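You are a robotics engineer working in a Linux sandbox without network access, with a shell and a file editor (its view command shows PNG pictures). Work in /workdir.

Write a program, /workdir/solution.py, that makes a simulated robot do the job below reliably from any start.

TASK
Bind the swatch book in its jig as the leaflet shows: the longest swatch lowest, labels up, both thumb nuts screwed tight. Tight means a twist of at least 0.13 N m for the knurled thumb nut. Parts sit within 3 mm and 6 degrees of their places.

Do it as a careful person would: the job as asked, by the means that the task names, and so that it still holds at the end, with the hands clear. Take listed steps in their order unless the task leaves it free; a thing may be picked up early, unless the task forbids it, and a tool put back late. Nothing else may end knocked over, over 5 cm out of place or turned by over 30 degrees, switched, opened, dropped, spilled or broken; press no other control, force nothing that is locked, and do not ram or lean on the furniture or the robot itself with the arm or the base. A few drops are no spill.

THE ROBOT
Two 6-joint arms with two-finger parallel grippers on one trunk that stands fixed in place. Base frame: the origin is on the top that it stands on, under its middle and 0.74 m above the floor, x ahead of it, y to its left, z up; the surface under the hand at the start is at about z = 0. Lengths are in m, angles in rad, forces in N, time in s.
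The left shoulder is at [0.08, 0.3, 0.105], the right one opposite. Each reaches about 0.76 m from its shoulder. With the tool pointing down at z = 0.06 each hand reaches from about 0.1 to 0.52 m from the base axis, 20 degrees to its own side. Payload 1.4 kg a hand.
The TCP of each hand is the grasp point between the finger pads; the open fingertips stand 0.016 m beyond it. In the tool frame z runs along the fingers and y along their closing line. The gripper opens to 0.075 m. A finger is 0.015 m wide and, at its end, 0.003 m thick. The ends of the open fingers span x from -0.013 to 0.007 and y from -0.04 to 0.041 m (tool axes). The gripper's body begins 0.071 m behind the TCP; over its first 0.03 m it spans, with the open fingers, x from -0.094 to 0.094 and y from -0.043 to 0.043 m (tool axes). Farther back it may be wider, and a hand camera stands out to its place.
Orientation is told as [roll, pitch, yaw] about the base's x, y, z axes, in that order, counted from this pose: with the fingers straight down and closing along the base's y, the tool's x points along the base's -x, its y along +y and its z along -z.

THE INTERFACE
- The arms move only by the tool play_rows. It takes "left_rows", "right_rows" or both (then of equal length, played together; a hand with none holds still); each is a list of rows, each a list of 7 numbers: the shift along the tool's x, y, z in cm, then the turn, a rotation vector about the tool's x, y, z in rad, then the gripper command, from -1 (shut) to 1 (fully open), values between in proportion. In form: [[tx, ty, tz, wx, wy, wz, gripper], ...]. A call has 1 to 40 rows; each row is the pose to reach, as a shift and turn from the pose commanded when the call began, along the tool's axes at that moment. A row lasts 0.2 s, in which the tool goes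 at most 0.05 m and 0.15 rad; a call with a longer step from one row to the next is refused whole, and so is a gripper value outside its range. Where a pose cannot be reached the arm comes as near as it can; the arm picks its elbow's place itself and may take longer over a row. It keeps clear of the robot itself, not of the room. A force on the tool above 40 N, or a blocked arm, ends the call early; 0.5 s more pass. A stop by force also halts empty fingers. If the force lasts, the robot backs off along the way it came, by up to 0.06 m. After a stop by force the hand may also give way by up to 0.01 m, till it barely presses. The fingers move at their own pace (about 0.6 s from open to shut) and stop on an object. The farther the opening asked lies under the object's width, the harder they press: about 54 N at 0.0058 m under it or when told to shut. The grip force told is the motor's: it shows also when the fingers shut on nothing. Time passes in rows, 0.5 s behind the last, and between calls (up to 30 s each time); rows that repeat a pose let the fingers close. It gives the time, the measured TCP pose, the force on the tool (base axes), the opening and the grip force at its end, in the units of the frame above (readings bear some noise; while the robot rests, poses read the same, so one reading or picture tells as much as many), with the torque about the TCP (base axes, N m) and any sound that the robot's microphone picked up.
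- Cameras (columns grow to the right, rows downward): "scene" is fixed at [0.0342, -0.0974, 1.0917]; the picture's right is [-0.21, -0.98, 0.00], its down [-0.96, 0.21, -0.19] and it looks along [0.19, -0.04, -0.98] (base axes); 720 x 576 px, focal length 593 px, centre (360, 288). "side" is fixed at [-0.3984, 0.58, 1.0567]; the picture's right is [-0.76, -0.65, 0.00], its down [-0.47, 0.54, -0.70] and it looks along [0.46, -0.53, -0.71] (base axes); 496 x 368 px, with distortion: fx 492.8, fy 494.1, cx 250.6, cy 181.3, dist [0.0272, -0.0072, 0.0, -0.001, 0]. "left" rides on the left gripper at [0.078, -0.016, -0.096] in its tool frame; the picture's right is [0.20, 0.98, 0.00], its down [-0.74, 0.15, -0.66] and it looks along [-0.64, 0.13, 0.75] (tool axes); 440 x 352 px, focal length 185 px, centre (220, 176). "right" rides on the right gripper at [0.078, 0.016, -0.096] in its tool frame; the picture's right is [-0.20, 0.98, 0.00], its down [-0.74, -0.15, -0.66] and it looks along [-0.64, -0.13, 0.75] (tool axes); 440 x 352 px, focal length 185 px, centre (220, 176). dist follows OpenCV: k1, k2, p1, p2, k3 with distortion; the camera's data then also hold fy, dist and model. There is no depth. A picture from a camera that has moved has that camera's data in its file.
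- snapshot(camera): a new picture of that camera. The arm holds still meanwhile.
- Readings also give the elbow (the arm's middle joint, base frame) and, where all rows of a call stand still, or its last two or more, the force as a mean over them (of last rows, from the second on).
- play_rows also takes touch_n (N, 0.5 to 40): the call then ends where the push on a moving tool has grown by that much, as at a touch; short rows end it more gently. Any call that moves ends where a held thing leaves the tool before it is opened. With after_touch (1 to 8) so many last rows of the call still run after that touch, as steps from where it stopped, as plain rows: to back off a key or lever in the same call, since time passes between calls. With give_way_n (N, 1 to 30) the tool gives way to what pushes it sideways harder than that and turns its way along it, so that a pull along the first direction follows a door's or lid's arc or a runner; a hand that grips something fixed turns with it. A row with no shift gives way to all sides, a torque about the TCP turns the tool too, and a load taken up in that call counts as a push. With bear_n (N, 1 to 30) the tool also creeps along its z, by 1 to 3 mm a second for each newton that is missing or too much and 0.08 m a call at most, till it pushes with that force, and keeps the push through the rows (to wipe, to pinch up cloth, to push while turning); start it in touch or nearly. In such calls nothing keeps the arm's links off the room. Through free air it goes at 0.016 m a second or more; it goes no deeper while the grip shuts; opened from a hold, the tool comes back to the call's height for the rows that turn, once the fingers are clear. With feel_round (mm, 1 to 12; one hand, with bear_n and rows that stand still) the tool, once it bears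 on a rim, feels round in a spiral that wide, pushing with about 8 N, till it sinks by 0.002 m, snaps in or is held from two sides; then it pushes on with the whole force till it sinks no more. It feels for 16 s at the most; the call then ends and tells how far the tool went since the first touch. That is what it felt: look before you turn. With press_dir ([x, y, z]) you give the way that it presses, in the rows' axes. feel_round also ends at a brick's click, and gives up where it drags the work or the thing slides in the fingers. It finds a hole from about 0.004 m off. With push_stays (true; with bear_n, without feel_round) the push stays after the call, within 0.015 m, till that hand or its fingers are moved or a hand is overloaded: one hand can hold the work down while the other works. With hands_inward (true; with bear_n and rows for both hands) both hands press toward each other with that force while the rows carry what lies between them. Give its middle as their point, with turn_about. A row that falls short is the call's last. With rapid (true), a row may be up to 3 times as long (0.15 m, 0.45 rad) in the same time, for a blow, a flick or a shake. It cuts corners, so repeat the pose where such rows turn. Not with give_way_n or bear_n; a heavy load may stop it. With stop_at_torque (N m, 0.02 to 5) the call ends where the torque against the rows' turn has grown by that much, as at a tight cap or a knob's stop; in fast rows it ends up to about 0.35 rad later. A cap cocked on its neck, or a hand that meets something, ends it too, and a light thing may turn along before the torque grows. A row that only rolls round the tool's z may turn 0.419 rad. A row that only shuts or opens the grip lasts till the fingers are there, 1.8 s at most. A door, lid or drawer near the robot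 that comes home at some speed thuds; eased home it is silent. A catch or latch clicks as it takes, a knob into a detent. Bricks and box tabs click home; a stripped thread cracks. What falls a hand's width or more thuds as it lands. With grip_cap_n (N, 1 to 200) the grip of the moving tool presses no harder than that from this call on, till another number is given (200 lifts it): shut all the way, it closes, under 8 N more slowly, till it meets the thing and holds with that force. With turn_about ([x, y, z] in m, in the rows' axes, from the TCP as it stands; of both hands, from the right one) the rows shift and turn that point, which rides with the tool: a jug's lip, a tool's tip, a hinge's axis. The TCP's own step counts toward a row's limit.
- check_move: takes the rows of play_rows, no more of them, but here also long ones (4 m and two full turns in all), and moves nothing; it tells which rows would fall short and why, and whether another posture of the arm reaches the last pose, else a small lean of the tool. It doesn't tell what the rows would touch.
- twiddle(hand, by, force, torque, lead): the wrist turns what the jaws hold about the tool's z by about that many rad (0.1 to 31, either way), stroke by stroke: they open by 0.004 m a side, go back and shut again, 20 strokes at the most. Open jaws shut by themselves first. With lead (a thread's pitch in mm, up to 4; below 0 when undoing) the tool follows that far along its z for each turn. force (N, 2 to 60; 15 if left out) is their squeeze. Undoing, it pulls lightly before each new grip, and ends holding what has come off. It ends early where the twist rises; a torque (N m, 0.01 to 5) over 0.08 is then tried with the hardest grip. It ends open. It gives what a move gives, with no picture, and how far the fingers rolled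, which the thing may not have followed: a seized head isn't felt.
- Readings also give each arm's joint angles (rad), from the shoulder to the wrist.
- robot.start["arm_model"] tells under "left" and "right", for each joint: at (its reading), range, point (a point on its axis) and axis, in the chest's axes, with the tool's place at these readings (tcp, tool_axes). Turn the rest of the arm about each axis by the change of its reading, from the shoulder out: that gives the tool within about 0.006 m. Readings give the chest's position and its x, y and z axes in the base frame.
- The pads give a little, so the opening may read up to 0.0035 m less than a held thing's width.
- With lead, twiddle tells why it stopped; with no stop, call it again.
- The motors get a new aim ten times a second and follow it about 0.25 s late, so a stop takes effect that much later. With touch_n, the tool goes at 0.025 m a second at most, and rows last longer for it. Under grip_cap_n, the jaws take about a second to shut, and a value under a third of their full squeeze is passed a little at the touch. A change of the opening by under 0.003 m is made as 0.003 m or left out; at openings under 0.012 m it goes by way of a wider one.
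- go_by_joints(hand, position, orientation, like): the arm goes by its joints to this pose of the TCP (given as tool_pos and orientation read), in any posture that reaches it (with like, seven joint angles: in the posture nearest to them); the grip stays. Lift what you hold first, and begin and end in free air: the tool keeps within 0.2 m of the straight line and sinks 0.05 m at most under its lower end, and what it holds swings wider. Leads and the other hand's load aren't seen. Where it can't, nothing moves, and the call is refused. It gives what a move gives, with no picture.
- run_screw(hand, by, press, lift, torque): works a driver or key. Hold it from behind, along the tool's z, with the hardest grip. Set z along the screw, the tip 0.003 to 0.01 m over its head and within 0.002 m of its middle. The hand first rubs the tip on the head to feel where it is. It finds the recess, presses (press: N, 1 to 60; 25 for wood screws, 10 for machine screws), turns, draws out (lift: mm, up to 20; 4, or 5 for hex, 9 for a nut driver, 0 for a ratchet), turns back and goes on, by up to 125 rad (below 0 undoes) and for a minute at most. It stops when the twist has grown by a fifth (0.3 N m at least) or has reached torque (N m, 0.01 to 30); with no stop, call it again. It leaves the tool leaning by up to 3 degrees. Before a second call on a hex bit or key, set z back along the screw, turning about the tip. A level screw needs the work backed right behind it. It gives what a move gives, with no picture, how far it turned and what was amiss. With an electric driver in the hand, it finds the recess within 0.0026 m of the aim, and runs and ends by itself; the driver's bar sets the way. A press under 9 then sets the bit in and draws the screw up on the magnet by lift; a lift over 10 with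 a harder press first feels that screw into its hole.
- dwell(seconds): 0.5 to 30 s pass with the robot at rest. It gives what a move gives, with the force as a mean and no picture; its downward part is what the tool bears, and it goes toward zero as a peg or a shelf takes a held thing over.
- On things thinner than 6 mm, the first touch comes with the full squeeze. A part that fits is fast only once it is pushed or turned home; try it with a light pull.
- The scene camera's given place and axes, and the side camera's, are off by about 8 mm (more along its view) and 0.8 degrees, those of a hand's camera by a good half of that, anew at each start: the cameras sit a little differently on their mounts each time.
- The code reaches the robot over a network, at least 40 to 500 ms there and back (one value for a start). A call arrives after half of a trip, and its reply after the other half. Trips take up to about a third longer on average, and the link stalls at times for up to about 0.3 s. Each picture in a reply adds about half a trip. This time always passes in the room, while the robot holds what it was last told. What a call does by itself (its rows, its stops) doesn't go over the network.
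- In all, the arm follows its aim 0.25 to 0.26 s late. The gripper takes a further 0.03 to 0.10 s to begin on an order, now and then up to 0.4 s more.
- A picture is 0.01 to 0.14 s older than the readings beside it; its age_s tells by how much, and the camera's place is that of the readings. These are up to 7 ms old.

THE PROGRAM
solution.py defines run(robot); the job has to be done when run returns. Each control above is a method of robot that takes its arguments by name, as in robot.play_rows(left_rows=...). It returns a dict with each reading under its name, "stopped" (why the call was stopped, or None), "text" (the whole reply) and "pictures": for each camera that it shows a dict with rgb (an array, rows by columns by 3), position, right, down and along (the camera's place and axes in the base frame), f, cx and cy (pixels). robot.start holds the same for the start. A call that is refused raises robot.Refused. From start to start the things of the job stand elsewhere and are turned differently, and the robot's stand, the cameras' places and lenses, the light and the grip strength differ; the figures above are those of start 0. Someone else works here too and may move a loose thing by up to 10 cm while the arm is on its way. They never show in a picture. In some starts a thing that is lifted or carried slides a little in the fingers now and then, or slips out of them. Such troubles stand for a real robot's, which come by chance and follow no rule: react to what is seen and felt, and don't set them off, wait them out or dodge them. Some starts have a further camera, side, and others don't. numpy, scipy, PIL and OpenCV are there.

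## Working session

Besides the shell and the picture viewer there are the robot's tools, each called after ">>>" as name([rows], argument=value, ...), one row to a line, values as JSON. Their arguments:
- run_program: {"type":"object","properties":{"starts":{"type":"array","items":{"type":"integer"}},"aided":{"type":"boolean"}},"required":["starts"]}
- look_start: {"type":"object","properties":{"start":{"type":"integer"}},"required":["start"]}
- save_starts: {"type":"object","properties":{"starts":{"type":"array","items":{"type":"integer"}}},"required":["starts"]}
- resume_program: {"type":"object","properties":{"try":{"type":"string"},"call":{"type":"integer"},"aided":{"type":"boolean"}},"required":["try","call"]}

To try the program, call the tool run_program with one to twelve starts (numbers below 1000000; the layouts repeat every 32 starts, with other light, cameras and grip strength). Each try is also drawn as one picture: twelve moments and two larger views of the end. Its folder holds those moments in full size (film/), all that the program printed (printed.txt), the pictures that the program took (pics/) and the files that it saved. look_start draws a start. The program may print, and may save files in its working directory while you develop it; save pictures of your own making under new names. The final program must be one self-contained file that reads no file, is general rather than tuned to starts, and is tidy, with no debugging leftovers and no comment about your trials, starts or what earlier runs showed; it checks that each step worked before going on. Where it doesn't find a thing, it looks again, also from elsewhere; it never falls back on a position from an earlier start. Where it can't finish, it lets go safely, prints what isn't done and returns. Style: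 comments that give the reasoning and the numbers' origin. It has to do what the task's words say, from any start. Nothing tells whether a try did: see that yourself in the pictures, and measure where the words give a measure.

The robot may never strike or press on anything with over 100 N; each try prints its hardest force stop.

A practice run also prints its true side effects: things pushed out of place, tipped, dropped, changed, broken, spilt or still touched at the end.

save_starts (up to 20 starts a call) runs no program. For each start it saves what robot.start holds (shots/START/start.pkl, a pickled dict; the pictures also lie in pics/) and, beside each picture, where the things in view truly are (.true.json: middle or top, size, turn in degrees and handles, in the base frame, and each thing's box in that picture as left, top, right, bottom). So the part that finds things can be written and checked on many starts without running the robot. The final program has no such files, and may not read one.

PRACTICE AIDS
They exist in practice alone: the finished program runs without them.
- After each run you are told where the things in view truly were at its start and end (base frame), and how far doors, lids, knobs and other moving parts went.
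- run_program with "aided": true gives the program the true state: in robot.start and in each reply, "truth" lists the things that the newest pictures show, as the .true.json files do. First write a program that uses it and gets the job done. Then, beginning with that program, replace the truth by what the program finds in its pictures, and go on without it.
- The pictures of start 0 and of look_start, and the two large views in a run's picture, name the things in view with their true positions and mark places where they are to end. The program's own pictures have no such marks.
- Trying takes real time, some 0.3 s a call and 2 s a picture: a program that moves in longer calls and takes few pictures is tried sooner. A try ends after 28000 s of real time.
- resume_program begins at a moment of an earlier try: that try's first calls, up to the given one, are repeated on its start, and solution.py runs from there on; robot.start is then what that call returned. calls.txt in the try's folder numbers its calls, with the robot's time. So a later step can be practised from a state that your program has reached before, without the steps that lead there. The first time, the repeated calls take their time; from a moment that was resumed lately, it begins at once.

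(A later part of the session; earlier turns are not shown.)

>>> run_program(starts=[32])

```text
start 32: the program ran to its end; ended at 145 s after 113 calls; force stops 0; side effects: none; picture: runs/011_start32/film.png
truly, at the start (base frame, m): back board middle [0.405, 0.19, 0.025], turned -1.0 degrees; black swatch card middle [0.18, -0.411, 0.014], turned -99.0 degrees; blue swatch card middle [0.22, 0.095, 0.014], turned -110.0 degrees; green swatch card middle [0.278, 0.255, 0.014], turned -110.0 degrees; red swatch card middle [0.206, -0.243, 0.014], turned -99.0 degrees; orange swatch card middle [0.249, 0.175, 0.014], turned -110.0 degrees; yellow swatch card middle [0.167, -0.495, 0.014], turned -99.0 degrees; pink swatch card middle [0.191, 0.015, 0.014], turned -110.0 degrees; white swatch card middle [0.391, -0.45, 0.002], turned 123.0 degrees; header card middle [0.364, -0.257, 0.014], turned -87.0 degrees; binding strip middle [0.368, -0.337, 0.014], turned -87.0 degrees; knurled thumb nut middle [0.433, -0.322, 0.007], turned -139.0 degrees; ribbed rest middle [0.365, -0.292, 0.006], turned -87.0 degrees; folded grey t-shirt middle [0.613, 0.36, 0.031], turned -3.0 degrees; folded grey t-shirt middle [0.603, 0.362, 0.01], turned -2.0 degrees; binding leaflet middle [0.573, -0.108, 0.133], turned -92.0 degrees
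truly, at the end (base frame, m): back board middle [0.405, 0.19, 0.025], turned -1.0 degrees; black swatch card middle [0.18, -0.411, 0.014], turned -99.0 degrees; blue swatch card middle [0.22, 0.095, 0.014], turned -110.0 degrees; green swatch card middle [0.278, 0.255, 0.014], turned -110.0 degrees; red swatch card middle [0.206, -0.243, 0.014], turned -99.0 degrees; orange swatch card middle [0.249, 0.175, 0.014], turned -110.0 degrees; yellow swatch card middle [0.167, -0.495, 0.014], turned -99.0 degrees; pink swatch card middle [0.191, 0.015, 0.014], turned -110.0 degrees; white swatch card middle [0.391, -0.45, 0.002], turned 123.0 degrees; header card middle [0.364, -0.257, 0.014], turned -87.0 degrees; binding strip middle [0.368, -0.337, 0.014], turned -87.0 degrees; knurled thumb nut middle [0.433, -0.322, 0.007], turned -139.0 degrees; knurled thumb nut middle [0.537, -0.389, 0.007], turned -104.0 degrees; ribbed rest middle [0.365, -0.292, 0.006], turned -87.0 degrees; ribbed rest middle [0.234, 0.133, 0.006], turned -110.0 degrees; binding leaflet middle [0.573, -0.108, 0.133], turned -92.0 degrees
13.]
40 [ 299.  -103.2   39. ] [3.5, 1.4, 1.2] [  2. -15.  14. -25.   6.  10.]
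34 [ 299.7 -102.5   35.8] [5.3, 2.0, 1.6] [  2.  -7.  16. -26.   5.  10.]
30 [ 299.8 -102.5   32.8] [4.4, 0.7, 3.2] [  2.  -1.  14. -24.   6.  10.]
27 [ 300.3 -102.2   30.7] [1.8, 0.9, 1.9] [  2.   1.  14. -23.   5.  10.]
24 [ 301.3 -101.6   29.2] [2.3, 0.1, 2.3] [  2.   6.  15. -22.   6.  10.]
21 [ 301.2 -101.4   28.7] [3.3, 2.0, 6.3] [  2.  11.  19. -29.   5.  11.]
18 [ 301.1 -101.3   28.5] [2.9, 1.7, 7.7] [  2.  15.  26. -40.   5.  11.]
15 [ 301.1 -101.4   28.4] [2.5, 1.8, 9.7] [  2.  20.  33. -51.   5.  11.]
t: 143.4
left_tool_pos: [-0.2049, 0.5707, 0.1631]
left_orientation: [-0.005, -0.201, 2.344]
left_ft_force: [0.7, -0.1, 0.3]
left_wrist_torque: [0.0, 0.0, 0.0]
left_opening: 0.075
left_grasp_force: 0.0
left_joint angles: [-2.347, 0.428, 0.0, 1.134, 1.379, 1.566, -0.003]
left_elbow: [-0.0311, 0.392, 0.3451]
right_tool_pos: [0.3008, -0.1014, 0.0291]
right_orientation: [0.0, -0.211, 0.009]
right_ft_force: [0.1, -0.9, 1.3]
right_wrist_torque: [0.07, 0.01, 0.0]
right_opening: 0.054
right_grasp_force: 0.1
right_joint angles: [0.674, 0.194, 0.0, 1.984, 0.798, 1.702, 0.654]
right_elbow: [0.115, -0.2559, 0.3641]
right joints allow a turn about the tool's z of: [1.396, -2.793]
chest position: [0.0001, 0.0, 0.1048]
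chest axes: [[1.0, 0.0, 0.0], [0.0, 1.0, 0.0], [0.0, 0.0, 1.0]]
stopped in row 11 (right hand): the force on the tool changed by as much as was asked; the commanded pose now lies on the row's line, as far along as the tool got
t: 143.4
left_tool_pos: [-0.2049, 0.5707, 0.1631]
left_orientation: [-0.005, -0.201, 2.344]
left_ft_force: [0.7, -0.1, 0.3]
left_wrist_torque: [0.0, 0.0, 0.0]
left_opening: 0.075
left_grasp_force: 0.0
left_joint angles: [-2.347, 0.428, 0.0, 1.134, 1.379, 1.566, -0.003]
left_elbow: [-0.0311, 0.392, 0.3451]
right_tool_pos: [0.3008, -0.1014, 0.0291]
right_orientation: [0.0, -0.211, 0.009]
right_ft_force: [0.1, -0.9, 1.3]
right_wrist_torque: [0.07, 0.01, 0.0]
right_opening: 0.054
right_grasp_force: 0.1
right_joint angles: [0.674, 0.194, 0.0, 1.984, 0.798, 1.702, 0.654]
right_elbow: [0.115, -0.2559, 0.3641]
right joints allow a turn about the tool's z of: [1.396, -2.793]
chest position: [0.0001, 0.0, 0.1048]
chest axes: [[1.0, 0.0, 0.0], [0.0, 1.0, 0.0], [0.0, 0.0, 1.0]]
stopped in row 11 (right hand): the force on the tool changed by as much as was asked; the commanded pose now lies on the row's line, as far along as the tool got
[ 300.4 -102.3   68.8]
```

```bash
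cd /workdir; ls; ls src runs; wc -l src/*.py; cat src/base.py
```

```text
ba.pkl
ba.py
crop.py
data.py
ffit.pkl
ffit.py
kfit.py
mont.py
ortho.py
pics
runs
shots
show.py
solution.py
src
start0
t_hand.py
t_scene.py
v
zoom.py
runs:
003_start0
004_start0
005_start0
006_start0
007_start0
008_start0
009_start32
009_start33
009_start34
009_start35
010_start36
010_start37
010_start42
010_start43
010_start46
010_start47
010_start48
010_start50
010_start55
010_start58
010_start59
010_start62
011_start32

src:
base.py
belief.py
collect.py
hand0.py
kin0.py
kin1.py
parts.py
view.py
  122 src/base.py
   81 src/belief.py
   66 src/collect.py
   88 src/hand0.py
   40 src/kin0.py
   34 src/kin1.py
  331 src/parts.py
  106 src/view.py
  868 total
from math import acos, asin, atan2, cos, hypot, pi, radians, sin

import cv2
import numpy as np
from scipy.spatial.transform import Rotation


def rot_x(a):
    c, s = cos(a), sin(a)
    return np.array([[1, 0, 0], [0, c, -s], [0, s, c]])


def rot_y(a):
    c, s = cos(a), sin(a)
    return np.array([[c, 0, s], [0, 1, 0], [-s, 0, c]])


def rot_z(a):
    c, s = cos(a), sin(a)
    return np.array([[c, -s, 0], [s, c, 0], [0, 0, 1]])


def rot(vector):
    return cv2.Rodrigues(np.asarray(vector, float))[0]


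def rotvec(R):
    return Rotation.from_matrix(R).as_rotvec()


def pose(R=None, p=(0, 0, 0)):
    T = np.eye(4)
    if R is not None:
        T[:3, :3] = R
    T[:3, 3] = p
    return T


def flat(x, y, z, yaw=0.0):
    return pose(rot_z(yaw), (x, y, z))


def inv(T):
    return pose(T[:3, :3].T, -T[:3, :3].T @ T[:3, 3])


def apply(T, points):
    return np.asarray(points, float) @ T[:3, :3].T + T[:3, 3]


def moved(T, d):
    """T shifted by d[:3] and turned about its own origin by d[3:], both in the outer axes."""
    return pose(rot(d[3:]) @ T[:3, :3], T[:3, 3] + d[:3])


def raised(T, dz):
    return pose(T[:3, :3], T[:3, 3] + [0, 0, dz])


def difference(A, B):
    """The d for which moved(B, d) is A."""
    return np.r_[A[:3, 3] - B[:3, 3], rotvec(A[:3, :3] @ B[:3, :3].T)]


def yaw_of(T):
    return atan2(T[1, 0], T[0, 0])


def wrap(a):
    return (a + pi) % (2 * pi) - pi


DOWN = np.diag([-1.0, 1.0, -1.0])
FLANGE = np.array([[0, 0, 1.0], [0, 1, 0], [-1, 0, 0]])
UPPER, FORE, BEND, LINK = 264.0, hypot(245, 60), atan2(60, 245), 74.0
TCP = np.array([44.0, 0.0, 166.3])
LOW = np.array([-2.58, -1.536, -1.536, -1.536, -1.536, -2.059])
HIGH = np.array([2.58, 2.059, 1.483, 1.536, 1.536, 2.059])


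def chain(side, q):
    """Axis and place of each joint, and the tool's pose."""
    R = rot_z(q[0])
    axes, places = [R[:, 2], R[:, 1], R[:, 1], R[:, 1]], [np.array([60.0, 300.0 * side, 105.0])]
    places.append(places[-1] + 20 * R[:, 0])
    R = R @ rot_y(q[1])
    places.append(places[-1] + UPPER * R[:, 2])
    R = R @ rot_y(q[2])
    places.append(places[-1] + R @ [245.0, 0.0, 60.0])
    R = R @ rot_y(q[3])
    places += [places[-1] + LINK * R[:, 0]] * 2
    axes.append(R[:, 2])
    R = R @ rot_z(q[4]) @ rot_x(q[5])
    axes.append(R[:, 0])
    R = R @ FLANGE
    return np.array(axes), np.array(places), pose(R, places[-1] + R @ TCP)


def forward(side, q):
    return chain(side, q)[2]


def inverse(side, T):
    """Joint angles for a tool pose, elbow up, ranges not checked; None if it is too far."""
    R = T[:3, :3]
    w = T[:3, 3] - R @ TCP - [60, 300 * side, 105]
    q0 = atan2(w[1], w[0])
    L = rot_z(-q0) @ R @ FLANGE.T
    pitch = atan2(-L[2, 0], L[0, 0])
    r, z = hypot(w[0], w[1]) - 20 - LINK * cos(pitch), w[2] + LINK * sin(pitch)
    d = hypot(r, z)
    if not 50 < d < UPPER + FORE - 1:
        return None
    up = atan2(z, r) + acos((UPPER ** 2 + d * d - FORE ** 2) / (2 * UPPER * d))
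    q1 = pi / 2 - up
    q2 = BEND - atan2(z - UPPER * sin(up), r - UPPER * cos(up)) - q1
    return np.array([q0, q1, q2, pitch - q1 - q2, asin(np.clip(L[1, 0], -1, 1)), atan2(-L[1, 2], L[1, 1])])


def margin(q):
    """How far the joints are from the ends of their ranges."""
    return -1.0 if q is None else min((q - LOW).min(), (HIGH - q).min())
```

```bash
cd /workdir; cat src/view.py src/belief.py src/hand0.py
```

```text
class View:
    """A picture with its camera, as an ideal pinhole."""

    def __init__(self, picture):
        self.focal = np.array([picture['f'], picture.get('fy') or picture['f']])
        self.centre = np.array([picture['cx'], picture['cy']]) - 0.5
        self.rgb = np.asarray(picture['rgb'], np.float32)
        self.hidden = np.zeros(self.rgb.shape[:2], np.uint8)
        if np.any(picture.get('dist')):
            K = np.array([[self.focal[0], 0, self.centre[0]], [0, self.focal[1], self.centre[1]], [0, 0, 1]])
            lens = np.array(picture['dist'], float)
            self.rgb = cv2.undistort(self.rgb, K, lens)
            self.hidden = (cv2.undistort(self.hidden + 255, K, lens) < 255).astype(np.uint8)
        self.hidden[:3] = self.hidden[-3:] = self.hidden[:, :3] = self.hidden[:, -3:] = 1
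        axes = np.array([picture['right'], picture['down'], picture['along']]).T
        self.T = pose(Rotation.from_matrix(axes).as_matrix(), 1e3 * np.array(picture['position']))
        # The grey table fills most of the mid-bright, nearly colourless pixels: it is the white balance.
        pixels = self.rgb[::3, ::3].reshape(-1, 3)
        grey = (pixels.min(1) > 0.68 * pixels.max(1)) & (pixels.max(1) > 95)
        self.grey = np.median(pixels[grey], axis=0) if grey.sum() > 50 else np.full(3, 165.0)
        # Tints: brightness, red against green and green against blue, as logarithms taken against the table.
        logs = np.log(cv2.GaussianBlur(self.rgb, (0, 0), 0.6) / self.grey + 0.08)
        self.tints = (logs @ np.array([[1 / 3, 1, 0], [1 / 3, -1, 1], [1 / 3, 0, -1]])).astype(np.float32)
        self.maps = {}
        self.trace = []

    def pixel(self, points):
        """Where points in the camera's frame show."""
        return points[..., :2] / np.maximum(points[..., 2:], 1.0) * self.focal + self.centre

    def shows(self, uv):
        h, w = self.hidden.shape
        return self.hidden[np.clip(uv[..., 1], 0, h - 1).astype(int), np.clip(uv[..., 0], 0, w - 1).astype(int)] == 0

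    def sample(self, uv):
        return lookup(self.rgb, uv)

    def likeness(self, colours, shade):
        """Per pixel, near 1 for one of these tints. Shade and sheen thin a colour, so strong ones get more room."""
        key = (*colours, shade)
        if key not in self.maps:
            distance = np.inf
            for mean in np.array(colours, np.float32):
                spread = np.array([shade, 0.05 + 0.17 * abs(mean[1:]).max(), 0.06 + 0.2 * abs(mean[2])], np.float32)
                distance = np.minimum(distance, (((self.tints - mean) / spread) ** 2).sum(2))
            self.maps[key] = 1 / (1 + (distance / 4) ** 2)
        return self.maps[key]

    def busy(self):
        """Per pixel, 1 within about 25 mm of a change of tint and 0 on the bare table."""
        if 'busy' not in self.maps:
            size = 2 * int(25 * self.focal[0] / max(self.T[2, 3], 100)) + 1
            window = np.ones((size, size), np.uint8)
            self.maps['busy'] = ((cv2.dilate(self.tints, window) - cv2.erode(self.tints, window)).max(2) > 0.2).astype(np.float32)
        return self.maps['busy']

    def hide(self, T, points, grow=2):
        """Marks what a convex thing at the pose T (camera frame) covers."""
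        X = apply(T, points)
        if X[:, 2].max() < 10:
            return
        # Corners behind the lens are drawn forward along the thing till they are in front of it.
        front, behind = X[X[:, 2] >= 10], X[X[:, 2] < 10]
        cuts = [a + (b - a) * (a[2] - 10) / (a[2] - b[2]) for a in front for b in behind]
        hull = cv2.convexHull(np.round(self.pixel(np.array([*front, *cuts]))).astype(np.int32))
        cv2.fillConvexPoly(self.hidden, hull, 1)
        cv2.polylines(self.hidden, [hull], True, 1, 2 * grow + 1)


def lookup(image, uv):
    """Bilinear samples of an image, for an array of places of any shape."""
    places = np.asarray(uv, np.float32).reshape(-1, 2)
    count = len(places)
    places = np.resize(places, (count // 1024 + 1, 1024, 2))
    values = cv2.remap(image, places, None, cv2.INTER_LINEAR, borderMode=cv2.BORDER_REPLICATE)
    return values.reshape((-1,) + image.shape[2:])[:count].reshape(np.shape(uv)[:-1] + image.shape[2:])


def find_edges(view, uv, normal, reach):
    """Offset of the colour step next to each point, along its normal, and the step's strength."""
    steps = np.arange(-reach - 2.5, reach + 2.6, 0.5)
    line = uv[:, None] + steps[:, None] * normal[:, None]
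    along = normal[:, None, ::-1] * [-0.7, 0.7]
    profile = (view.sample(line - along) + view.sample(line) + view.sample(line + along)) / 3
    slope = np.linalg.norm(profile[:, 4:] - profile[:, :-4], axis=2)
    peak = (slope[:, 1:-1] >= slope[:, :-2]) & (slope[:, 1:-1] >= slope[:, 2:])
    # Among clear steps the nearest one wins, so that a stronger step further off does not capture the point.
    merit = peak * slope[:, 1:-1] / (slope[:, 1:-1] + 40) * np.exp(-0.5 * (steps[3:-3] / reach) ** 2)
    rows, best = np.arange(len(uv)), merit.argmax(1)
    strength = slope[rows, best + 1] * (merit.max(1) > 0)
    # Lenses blur in linear light, so the step's middle is found there.
    window = np.clip(best[:, None] + np.arange(-2, 9), 0, len(steps) - 1)
    light = (profile[rows[:, None], window] / 255) ** 2.2
    before, after = light[:, :2].mean(1), light[:, -2:].mean(1)
    level = (light * ((after - before) / (after + before + 0.004) ** 2)[:, None]).sum(2)
    rise = level[:, 2:] - level[:, :-2]
    rise = np.maximum(rise - 0.35 * rise.max(1, keepdims=True), 0) + 1e-12
    return (rise * steps[window][:, 1:-1]).sum(1) / rise.sum(1), strength


def nominal_mount(side):
    along = np.array([-0.6428, 0.1332 * side, 0.7544])
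    right = np.array([along[1], -along[0], 0]) / hypot(*along[:2])
    return pose(Rotation.from_matrix(np.array([right, np.cross(along, right), along]).T).as_matrix(), (78.2, -16.2 * side, -96.5))


# ---------------------------------------------------------------------------------------------- estimation
class Belief:
    """One Kalman filter over all that is uncertain: the arms' errors, the cameras' places and the parts' poses.

    Entries are poses (errors as in moved) or plain vectors. As they share one covariance, a close look at one
    part also corrects the arm, the scene camera and every part that only the scene camera has seen."""

    def __init__(self):
        self.mean, self.place, self.P = {}, {}, np.zeros((0, 0))

    def __getitem__(self, name):
        return self.mean[name]

    def restart(self, name, mean, sigma):
        if name not in self.place:
            self.place[name] = np.arange(len(self.P), len(self.P) + len(sigma))
            self.P = np.pad(self.P, (0, len(sigma)))
        self.mean[name] = mean
        self.loosen(name, sigma, 0.0)

    def loosen(self, name, sigma, keep=1.0):
        at = self.place[name]
        self.P[at] *= np.reshape(keep, (-1, 1))
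        self.P[:, at] *= keep
        self.P[at, at] += np.square(sigma)

    @staticmethod
    def _changed(mean, error):
        return moved(mean, error) if mean.ndim == 2 else mean + error

    def _slope(self, predict, names):
        value, columns = predict(), []
        for name in names:
            mean = self.mean[name]
            for step in 1e-4 * np.eye(len(self.place[name])):
                self.mean[name] = self._changed(mean, step)
                other = predict()
                turn = other[:3, :3] @ value[:3, :3].T
                columns.append([*(other[:3, 3] - value[:3, 3]), *((turn - turn.T)[[2, 0, 1], [1, 2, 0]] / 2)])
            self.mean[name] = mean
        return value, np.array(columns).T / 1e-4, np.concatenate([self.place[name] for name in names])

    def spread(self, predict, names):
        """The pose that predict() makes of the named entries, and its covariance."""
        value, J, at = self._slope(predict, names)
        return value, J @ self.P[np.ix_(at, at)] @ J.T

    def learn(self, predict, names, seen, extra, noise, gate):
        """Takes in that predict() was measured as `seen` moved by `extra`, unless chi squared is beyond the gate."""
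        before, error = dict(self.mean), np.zeros(len(self.P))
        for _ in range(3):
            value, J, at = self._slope(predict, names)
            innovation = difference(seen, value) + extra + J @ error[at]
            inverse_s = np.linalg.inv(J @ self.P[np.ix_(at, at)] @ J.T + noise)
            gain = self.P[:, at] @ J.T @ inverse_s
            error = gain @ innovation
            self.mean = {name: self._changed(mean, error[self.place[name]]) for name, mean in before.items()}
            if np.abs(extra - innovation)[3:].max() < 0.015:
                break
        self.surprise = innovation @ inverse_s @ innovation
        if self.surprise > gate:
            self.mean = before
            return False
        self.P -= gain @ J @ self.P[at]
        self.P = (self.P + self.P.T) / 2
        return True


def sigmas(xy, z, tilt, yaw):
    return np.array([xy, xy, z, tilt, tilt, yaw])


def gravity(axes, places, T):
    """Weight's torque on each joint in N m, from rough link masses: it only has to vary as the true one does."""
    middles = np.array([(places[1] + places[2]) / 2, (places[2] + places[3]) / 2, (places[3] + places[4]) / 2,
                        places[4] + 20 * T[:3, 2], places[4] + T[:3, :3] @ [10, 0, 80]])
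    carried = np.triu(np.ones((6, 5)), -1) * [1.4, 1.0, 0.45, 0.4, 0.7]
    lever = carried @ middles - carried.sum(1, keepdims=True) * places
    return 9.81e-3 * (axes[:, 1] * lever[:, 0] - axes[:, 0] * lever[:, 1])


class Hand:
    JITTER = np.array([0.7, 0.7, 0.8, 1.0, 1.2, 1.5]) * 1e-3

    def __init__(self, robot, belief, name):
        self.robot, self.belief, self.name = robot, belief, name
        self.side = 1 if name == 'left' else -1
        self.blocks = [name + ' arm', name + ' jitter']
        self.mount = name + ' camera'
        belief.restart(self.blocks[0], np.r_[np.zeros(18), -0.002 * np.ones(6)], np.r_[
            5, 5, 5, 0.007, 0.007, 0.001, 0.02, 0.02, 0.02, 0.03, 0.03, 0.06,
            1e-5, 0.001, 0.002, 0.01, 0.01, 0.01, np.full(6, 0.002)])
        belief.restart(self.blocks[1], np.zeros(6), self.JITTER)
        belief.restart(self.mount, nominal_mount(self.side), sigmas(4.5, 4.5, 0.006, 0.006))
        self.q = None

    def set_joints(self, q, lean):
        if self.q is not None:
            keep = np.exp(-np.abs(q - self.q).max() / 0.15 - np.abs(q - self.q) / 0.05)
            self.belief.mean[self.blocks[1]] = self.belief[self.blocks[1]] * keep
            self.belief.loosen(self.blocks[1], self.JITTER * np.sqrt(1 - keep ** 2), keep)
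        self.q, self.lean, self.load = q, lean, gravity(*chain(self.side, q))

    def tool(self, q=None, lean=None):
        """Where the tool truly is at these joint readings."""
        errors, jitter = (self.belief[name] for name in self.blocks)
        load = self.load if q is None else gravity(*chain(self.side, q))
        q = self.q if q is None else q
        lean = self.lean if lean is None else lean
        T = forward(self.side, q + errors[6:12] + errors[12:18] * load + errors[18:] * lean + jitter)
        foot = flat(60, 300 * self.side, 0)
        return moved(foot, errors[:6]) @ inv(foot) @ T

    def camera(self):
        return self.tool() @ self.belief[self.mount]


FLOOR = np.diag([0.12, 0.12, 0.2, 0.002, 0.002, 0.0015]) ** 2


def take_in(belief, fit, predict, names, gate=35):
    T, H, g, _ = fit
    noise = np.linalg.inv(H + np.diag(sigmas(300, 300, 3, 3) ** -2.0))
    return belief.learn(predict, names, T, noise @ g, 2 * noise + FLOOR, gate)


def see_fingers(belief, hand, view, opening):
    fingers = Fingers(opening)
    predict = lambda: inv(belief[hand.mount])
    T, S = belief.spread(predict, [hand.mount])
    start = T
    if S[:3, :3].trace() > 3:
        points, ways, _ = fingers.outline()
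        X = apply(T, points)
        tangent = view.pixel(X + 0.1 * ways @ T[:3, :3].T) - view.pixel(X)
        normal = tangent[:, ::-1] * [-1, 1] / np.linalg.norm(tangent, axis=1, keepdims=True)
        shifts = np.mgrid[-14:15:1.4, -14:15:1.4, -16:17:2.0].reshape(3, -1).T
        uv = view.pixel(X + shifts[:, None])
        dark = view.likeness([(-0.9, 0, 0)], 0.4)
        start = moved(T, np.r_[shifts[np.abs((lookup(dark, uv + 2.5 * normal) - lookup(dark, uv - 2.5 * normal)).sum(1)).argmax()], 0, 0, 0])
    fit = fit_edges(view, fingers, start, T, S + FLOOR)
    return fit[3] if fit and fit[3] > 0.7 and take_in(belief, fit, predict, [hand.mount]) else -1


def hide_gripper(belief, hand, view, opening):
    T = inv(belief[hand.mount])
    for hull in Fingers(opening).both(Fingers.HULL):
        view.hide(T, hull)
    view.hidden[int(view.pixel(apply(T, [7, 0, -58]))[1]):] = 1


def see(belief, view, part, predict, names, loose=False):
    T, S = belief.spread(predict, names)
    rng = np.random.default_rng(0)
    draws = rng.multivariate_normal(np.zeros(6), S * 1.5 + np.diag(sigmas(1, 1, 0.005, 0.01) ** 2), 1500)
    poses = np.tile(T, (len(draws), 1, 1))
    poses[:, :3, :3] = Rotation.from_rotvec(draws[:, 3:]).as_matrix() @ T[:3, :3]
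    poses[:, :3, 3] += draws[:, :3]
    own = np.kron(np.eye(2), T[:3, :3].T)
    spread = np.clip(np.sqrt(np.diag(own @ S @ own.T)), sigmas(1.5, 0.3, 0.002, 0.02), sigmas(5, 4, 0.07, 0.07))
    best = np.argsort(-score(view, part, poses, 5.0))[:6]
    scores, poses = climb(view, part, poses[best], spread)
    fit = fit_edges(view, part, poses[0], T, 2 * S + np.diag(sigmas(1, 1, 0.005, 0.01) ** 2))
    if fit is None:
        return scores[0], 0, 0
    ok = scores[0] > 0.5 and fit[3] > 0.55 and take_in(belief, fit, predict, names)
    return scores[0], fit[3], belief.surprise if scores[0] > 0.5 and fit[3] > 0.55 else -1
```

```bash
cd /workdir; cat src/parts.py
```

```text
# ---------------------------------------------------------------------------------------------- parts
# A part's frame has its origin on its underside midway between the two holes, and x towards the binding end.
HOLES = np.array([[-22.5, 0.0], [22.5, 0.0]])
POST_TOP = 50.0
JIG_TOP = 10.0
BOOK_IN_JIG = flat(41.7, 0, JIG_TOP)
WHITE, NAVY, WOOD = [(0.2, 0.01, 0.0)], [(-0.66, -0.03, -0.24)], [(-0.08, 0.19, 0.29)]
BRASS = [(-0.58, 0.25, 0.97), (-0.15, 0.13, 0.75), (0.2, 0.0, 0.47)]


def box_rim(x0, x1, half, step):
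    """Points round a rectangle, each with its outward normal: x, y, nx, ny."""
    corners = np.array([[x0, -half], [x1, -half], [x1, half], [x0, half], [x0, -half]], float)
    return np.vstack([line_rim(a, b, step) for a, b in zip(corners, corners[1:])])


def line_rim(a, b, step):
    length = np.linalg.norm(b - a)
    way = (b - a) / length
    at = np.linspace(2.5, length - 2.5, max(int(length / step), 3))
    return np.c_[a + at[:, None] * way, np.tile([way[1], -way[0]], (len(at), 1))]


def circle_rim(x, y, radius, count):
    a = np.arange(count) * 2 * pi / count
    return np.c_[x + radius * np.cos(a), y + radius * np.sin(a), np.cos(a), np.sin(a)]


def at_height(xy, z):
    return np.c_[np.asarray(xy, float)[:, :2], np.broadcast_to(z, len(xy))]


def grid(xs, ys):
    return np.array([(x, y) for x in xs for y in ys], float)


class Part:
    """A flat part with two holes. Subclasses change the outline and the marks."""

    two_ended = True

    def __init__(self, name, x0, x1, width, thick, colours, shade=0.28):
        self.name, self.x0, self.x1, self.half, self.thick = name, x0, x1, width / 2, thick
        self.colours, self.shade = colours, shade
        # A part as grey as the table is told from it by its edges and holes alone.
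        self.pale = colours[0][0] > -0.5 and np.abs(colours[0][1:]).max() < 0.1
        self.rim = box_rim(x0, x1, self.half, 4.0)
        self.rings = [circle_rim(x, y, 3.6, 12) for x, y in HOLES]
        self.face = grid(np.linspace(x0 + 20, x1 - 5, 8), np.array([-0.6, -0.3, 0.3, 0.6]) * self.half)
        self.spots = HOLES
        self.marks = []

    def corners(self, top=None):
        xy = grid((self.x0, self.x1), (-self.half, self.half))
        return np.vstack([at_height(xy, 0), at_height(xy, top or self.thick)])

    def outline(self, eye):
        """Edge points, their directions and, where a side wall shows, the wall's upper edge."""
        facing = ((eye[:2] - self.rim[:, :2]) * self.rim[:, 2:]).sum(1) > 0
        rim = np.vstack([self.rim] + self.rings)
        upper = at_height(rim, self.thick)
        points = upper.copy()
        points[:len(facing)][facing, 2] = 0
        return points, np.c_[-rim[:, 3], rim[:, 2], np.zeros(len(rim))], upper


class Swatch(Part):
    def __init__(self, name, length, colour, shade=0.28):
        super().__init__(name + ' swatch', 35.5 - length, 35.5, 54, 4, [colour], shade)
        self.marks = [(at_height(grid((self.x0 + 4, self.x0 + 10), (-20, -12, -4)), 4), WHITE)]


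class Header(Part):
    two_ended = False

    def __init__(self):
        super().__init__('header card', -35.5, 35.5, 56, 3, NAVY)
        self.face = np.vstack([grid(np.linspace(-12, 12, 5), (-6, 0, 6)), grid((-31, 31), np.linspace(-22, 22, 5))])


class Strip(Part):
    two_ended = False

    def __init__(self):
        super().__init__('binding strip', -34, 34, 18, 4, [(-0.1, 0.02, 0.0)], 0.5)
        self.face = grid(np.linspace(-15, 15, 6), (-4, 0, 4))


class Board(Part):
    def __init__(self):
        super().__init__('back board', 59.3 - 202, 59.3, 60, 3.6, NAVY)
        self.rings = [circle_rim(49.2, 0, 4.0, 12)]
        self.spots = np.array([[49.2, 0.0]])
        self.marks = [(at_height(HOLES, 46), BRASS)]


class Posts(Part):
    """The brass tips of the board's posts, which stay in sight when the swatches hide the board."""

    def __init__(self):
        super().__init__('back board', -25, 25, 5, POST_TOP, BRASS)
        self.foot = 41.0

    def outline(self, eye):
        points, ways = [], []
        for x, y in HOLES:
            away = atan2(y - eye[1], x - eye[0])
            for a in (away + pi / 2, away - pi / 2):
                for z in np.linspace(self.foot + 1, 48.5, 6):
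                    points.append((x + 2.5 * cos(a), y + 2.5 * sin(a), z))
                    ways.append((0, 0, 1))
            for a in away + np.linspace(-0.9, 0.9, 5):
                points.append((x + 2.1 * cos(a), y + 2.1 * sin(a), POST_TOP))
                ways.append((-sin(a), cos(a), 0))
        return np.array(points), np.array(ways, float), np.array(points)


class Nut(Part):
    two_ended = False

    def __init__(self, name):
        super().__init__(name, -9.85, 9.85, 19.7, 13, BRASS, 0.3)
        self.rim, self.rings, self.spots = circle_rim(0, 0, 9.85, 28), [], np.zeros((0, 2))
        self.face = np.vstack([circle_rim(0, 0, 5.5, 8)[:, :2], [[0, 0]]])

    def outline(self, eye):
        points, ways, _ = super().outline(eye)
        return points, ways, points


class Jig(Part):
    """Its frame has its origin under its middle, and x towards the pin."""

    two_ended = False

    def __init__(self):
        super().__init__('jig', -120.65, 120.65, 103.3, JIG_TOP, WOOD)
        self.spots = grid((-111.1, 111.1), (-45.2, 45.2))
        self.rings = [circle_rim(x, y, 4.2, 12) for x, y in self.spots]
        self.face = grid(np.linspace(-100, 100, 12), (-44, 44))


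class Leaflet(Part):
    """Its frame has its origin on the middle of its lower edge, and x up the sheet."""

    two_ended = False
    LEAN = atan2(265, 190)

    def __init__(self):
        super().__init__('leaflet', 0, 326, 420, 0.5, WHITE)
        self.rim = self.rim[self.rim[:, 0] < 130]
        self.rings, self.spots = [], np.zeros((0, 2))
        self.face = self.rim[:, :2] - 4 * self.rim[:, 2:]


class Fingers:
    """The outline of the two fingers in the tool's frame."""

    # x, distance outwards from the pad, z: from the far foot of the pad over the tip to the back of the finger.
    LINE = np.array([[-44.6, 1.6, -29.8], [-6.1, -0.4, 13.6], [6.6, 0.1, 15.8],
                     [6.6, 3.0, 14.4], [6.9, 7.5, -12.2], [7.0, 21.4, -45.8]])
    HULL = np.vstack([LINE, [[-70, 0, -58], [8, -0.5, -60], [8, 25, -54], [8, 23, -75]]])

    def __init__(self, opening):
        self.opening = opening

    def both(self, points):
        return [points * [1, side, 1] + [0, side * self.opening / 2, 0] for side in (1, -1)]

    def outline(self, eye=None):
        points, ways = [], []
        for line, side in zip(self.both(self.LINE), (1, -1)):
            for a, b, count in zip(line, line[1:], (14, 3, 1, 6, 12)):
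                points.append(a + np.linspace(0, 1, count + 2)[1:-1, None] * (b - a))
                ways.append(np.tile(side * (b - a) / np.linalg.norm(b - a), (count, 1)))
        return np.vstack(points), np.vstack(ways), np.vstack(points)


SWATCHES = [Swatch('black', 172, (-0.87, 0.02, -0.04)), Swatch('blue', 160, (-0.42, -0.26, -0.52)),
            Swatch('green', 148, (-0.58, -0.53, 0.35)), Swatch('red', 136, (-0.58, 0.94, -0.1)),
            Swatch('orange', 124, (-0.35, 0.53, 0.6)), Swatch('yellow', 112, (-0.25, 0.14, 0.97)),
            Swatch('pink', 100, (0.02, 0.35, -0.16)), Swatch('white', 88, WHITE[0], 0.2)]
BOARD, HEADER, STRIP, JIG, LEAFLET = Board(), Header(), Strip(), Jig(), Leaflet()
NUTS = [Nut('first thumb nut'), Nut('second thumb nut')]
STACK = SWATCHES + [HEADER, STRIP]


# ---------------------------------------------------------------------------------------------- finding
def score(view, part, poses, gap=3.0):
    """How well the part fits the picture at each pose (camera frame): 0 to 1."""
    def seen(points):
        uv = view.pixel(np.einsum('nij,kj->nki', poses[:, :3, :3], points, optimize=True) + poses[:, None, :3, 3])
        return uv, view.shows(uv)

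    def contrast(a, b):
        d = ((lookup(view.tints, a) - lookup(view.tints, b)) ** 2).sum(-1)
        return d / (d + 0.1 ** 2)

    def mean(values, ok, doubt, unseen):
        return ((values * ok).sum(1) + doubt * unseen) / (ok.sum(1) + doubt)

    like = view.likeness(part.colours, part.shade)
    rim = part.rim[::max(len(part.rim) // 36, 1)]
    eye = inv(poses[0])[:3, 3] if isinstance(part, Nut) else None
    low = 0 if eye is None else part.thick * (((eye[:2] - rim[:, :2]) * rim[:, 2:]).sum(1) > 0)
    inner, ok_inner = seen(at_height(rim[:, :2] - gap * rim[:, 2:], part.thick))
    outer, ok_outer = seen(at_height(rim[:, :2] + gap * rim[:, 2:], part.thick - low))
    inside = lookup(like, inner)
    edge = inside * contrast(inner, outer)
    if not part.pale:
        edge *= 1 - 0.7 * lookup(like, outer)
    face, ok_face = seen(at_height(part.face, part.thick))
    total = 0.55 * mean(edge, ok_inner & ok_outer, 0.15 * len(rim), 0.2)
    total += 0.25 * mean(lookup(like, face), ok_face, 1, 0.2)
    weight = 0.8
    if len(part.spots):
        spot, ok_spot = seen(at_height(part.spots, part.thick))
        beside = [contrast(spot, seen(at_height(part.spots + way, part.thick))[0]) for way in ([-7, 0], [0, -6], [0, 6])]
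        share = 0.35 if part.pale else 0.15
        total += share * mean(np.min(beside, axis=0), ok_spot, 0.2, 0.4)
        weight += share
    for points, colour in part.marks:
        mark, ok_mark = seen(points)
        total += 0.12 * mean(lookup(view.likeness(colour, 0.45), mark), ok_mark, 0.2, 0.4)
        weight += 0.12
    return total / weight


def shaken(poses, steps):
    """Poses moved by steps along and about their own axes."""
    D = np.tile(np.eye(4), (len(steps), 1, 1))
    D[:, :3, :3] = Rotation.from_rotvec(steps[:, 3:]).as_matrix()
    D[:, :3, 3] = steps[:, :3]
    return poses @ D


def climb(view, part, poses, spread, rounds=12, tries=40):
    """Improves each pose by ever smaller random steps; returns scores and poses, best first."""
    rng = np.random.default_rng(0)
    for k in range(rounds):
        steps = rng.normal(size=(len(poses), tries, 6)) * spread * 0.8 ** k * rng.uniform(0.2, 1, (len(poses), tries, 1))
        steps[:, 0] = 0
        trial = shaken(np.repeat(poses, tries, 0), steps.reshape(-1, 6))
        scores = score(view, part, trial, 4.0 if k < rounds // 3 else 2.5).reshape(len(poses), tries)
        poses = trial[scores.argmax(1) + tries * np.arange(len(poses))]
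    order = np.argsort(-scores.max(1))
    return scores.max(1)[order], poses[order]


def search(view, camera, part, z, around=None, radius=None, yaws=None, loose=False):
    """Looks for a part lying at about height z; returns (score, pose in the base frame) of the best places."""
    step = 4.0 if part.half < 12 else 7.0
    if around is None:
        middles = grid(np.arange(-40, 760, step), np.arange(-800, 800, step))
    else:
        middles = grid(np.arange(-radius, radius + 1, step), np.arange(-radius, radius + 1, step))
        middles = middles[np.hypot(*middles.T) <= radius] + around[:2]
    to_camera = inv(camera)
    # A place is worth a try if the colour there is right, or if it is out of sight and the rest may show.
    ring = middles[:, None] + circle_rim(0, 0, 0.5 * part.half, 6)[:, :2]
    uv = view.pixel(apply(to_camera, np.dstack([ring, np.full(ring.shape[:2], z + part.thick)])))
    ok = view.shows(uv)
    keep = (np.where(ok, lookup(view.likeness(part.colours, part.shade), uv), 0.5 * (around is not None)).mean(1) > 0.3)
    if part.pale:
        keep &= np.where(ok, lookup(view.busy(), uv), 1).mean(1) > 0.5
    middles = middles[keep]
    if yaws is None:
        yaws = [0.0] if isinstance(part, Nut) else np.arange(0, pi, min(0.26, 16 / (part.x1 - part.x0)))
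        ends = (0, pi) if part.two_ended else (0,)
    else:
        ends = (0,)
    if not len(middles):
        return []
    from_middle = flat(-(part.x0 + part.x1) / 2, 0, 0)
    scores, turns = np.zeros(len(middles)), np.zeros(len(middles))
    for yaw in yaws:
        for first in range(0, len(middles), 4000):
            some = slice(first, first + 4000)
            poses = np.tile(flat(0, 0, z, yaw), (len(middles[some]), 1, 1))
            poses[:, :2, 3] = middles[some]
            trial = score(view, part, to_camera @ poses @ from_middle, step * 0.7)
            turns[some] = np.where(trial > scores[some], yaw, turns[some])
            scores[some] = np.maximum(trial, scores[some])
    starts = []
    while len(starts) < 14 * len(ends) and scores.max() > 0.1:
        k = scores.argmax()
        starts += [to_camera @ flat(*middles[k], z, turns[k] + end) @ from_middle for end in ends]
        scores[np.hypot(*(middles - middles[k]).T) < 1.6 * step] = 0
    if not starts:
        return []
    tilt = 0.1 if loose else 0.0
    scores, poses = climb(view, part, np.array(starts), np.array([5, 5, 60 * tilt, tilt, tilt, 0.1 * (len(part.spots) > 0)]))
    return [(s, camera @ T) for s, T in zip(scores, poses)]


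def fit_edges(view, shape, T, prior, covariance, reaches=(4, 3, 2, 1.5)):
    """Moves the pose T (camera frame) till the shape's outline lies on the picture's edges.

    Returns the pose, the information and the gradient that the edges give there, and the share of edge
    points that agree; None if too little of it is in sight."""
    stiffness = np.linalg.inv(covariance)
    for reach in reaches:
        points, ways, upper = shape.outline(inv(T)[:3, 3])
        X = apply(T, points)
        uv = view.pixel(X)
        ok = view.shows(uv) & (X[:, 2] > 20)
        if ok.sum() < 10:
            return None
        points, uv = points[ok], uv[ok]
        tangent = view.pixel(X[ok] + 0.1 * ways[ok] @ T[:3, :3].T) - uv
        normal = tangent[:, ::-1] * [-1, 1] / (np.linalg.norm(tangent, axis=1, keepdims=True) + 1e-9)
        offset, strength = find_edges(view, uv, normal, reach)
        # A side wall a pixel or two wide blurs into the edge, and a faint edge is noisy.
        wall = np.abs(((view.pixel(apply(T, upper[ok])) - uv) * normal).sum(1))
        sigma = np.sqrt(0.25 ** 2 + (0.5 * np.minimum(wall, 2)) ** 2 + (5 / (strength + 1e-3)) ** 2)
        found = uv + offset[:, None] * normal
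        for _ in range(3):
            X = apply(T, points)
            miss = ((view.pixel(X) - found) * normal).sum(1)
            pull = normal * view.focal / X[:, 2:]
            pull = np.c_[pull, -(pull * X[:, :2]).sum(1) / X[:, 2]]
            J = np.c_[pull, np.cross(X - T[:3, 3], pull)]
            weight = 1 / sigma ** 2 / (1 + (miss / (sigma * reach / 1.5)) ** 2) ** 2
            H, g = J.T @ (J * weight[:, None]), -J.T @ (weight * miss)
            step = np.linalg.solve(H + stiffness, g + stiffness @ difference(prior, T))
            T, g = moved(T, step), g - H @ step
    agree = (np.abs(miss) < 0.4 + 1.2 * np.minimum(sigma, 1)) & (strength > 8)
    view.trace.append((view.pixel(apply(T, points)), agree))
    return T, H, g, agree.mean()
```

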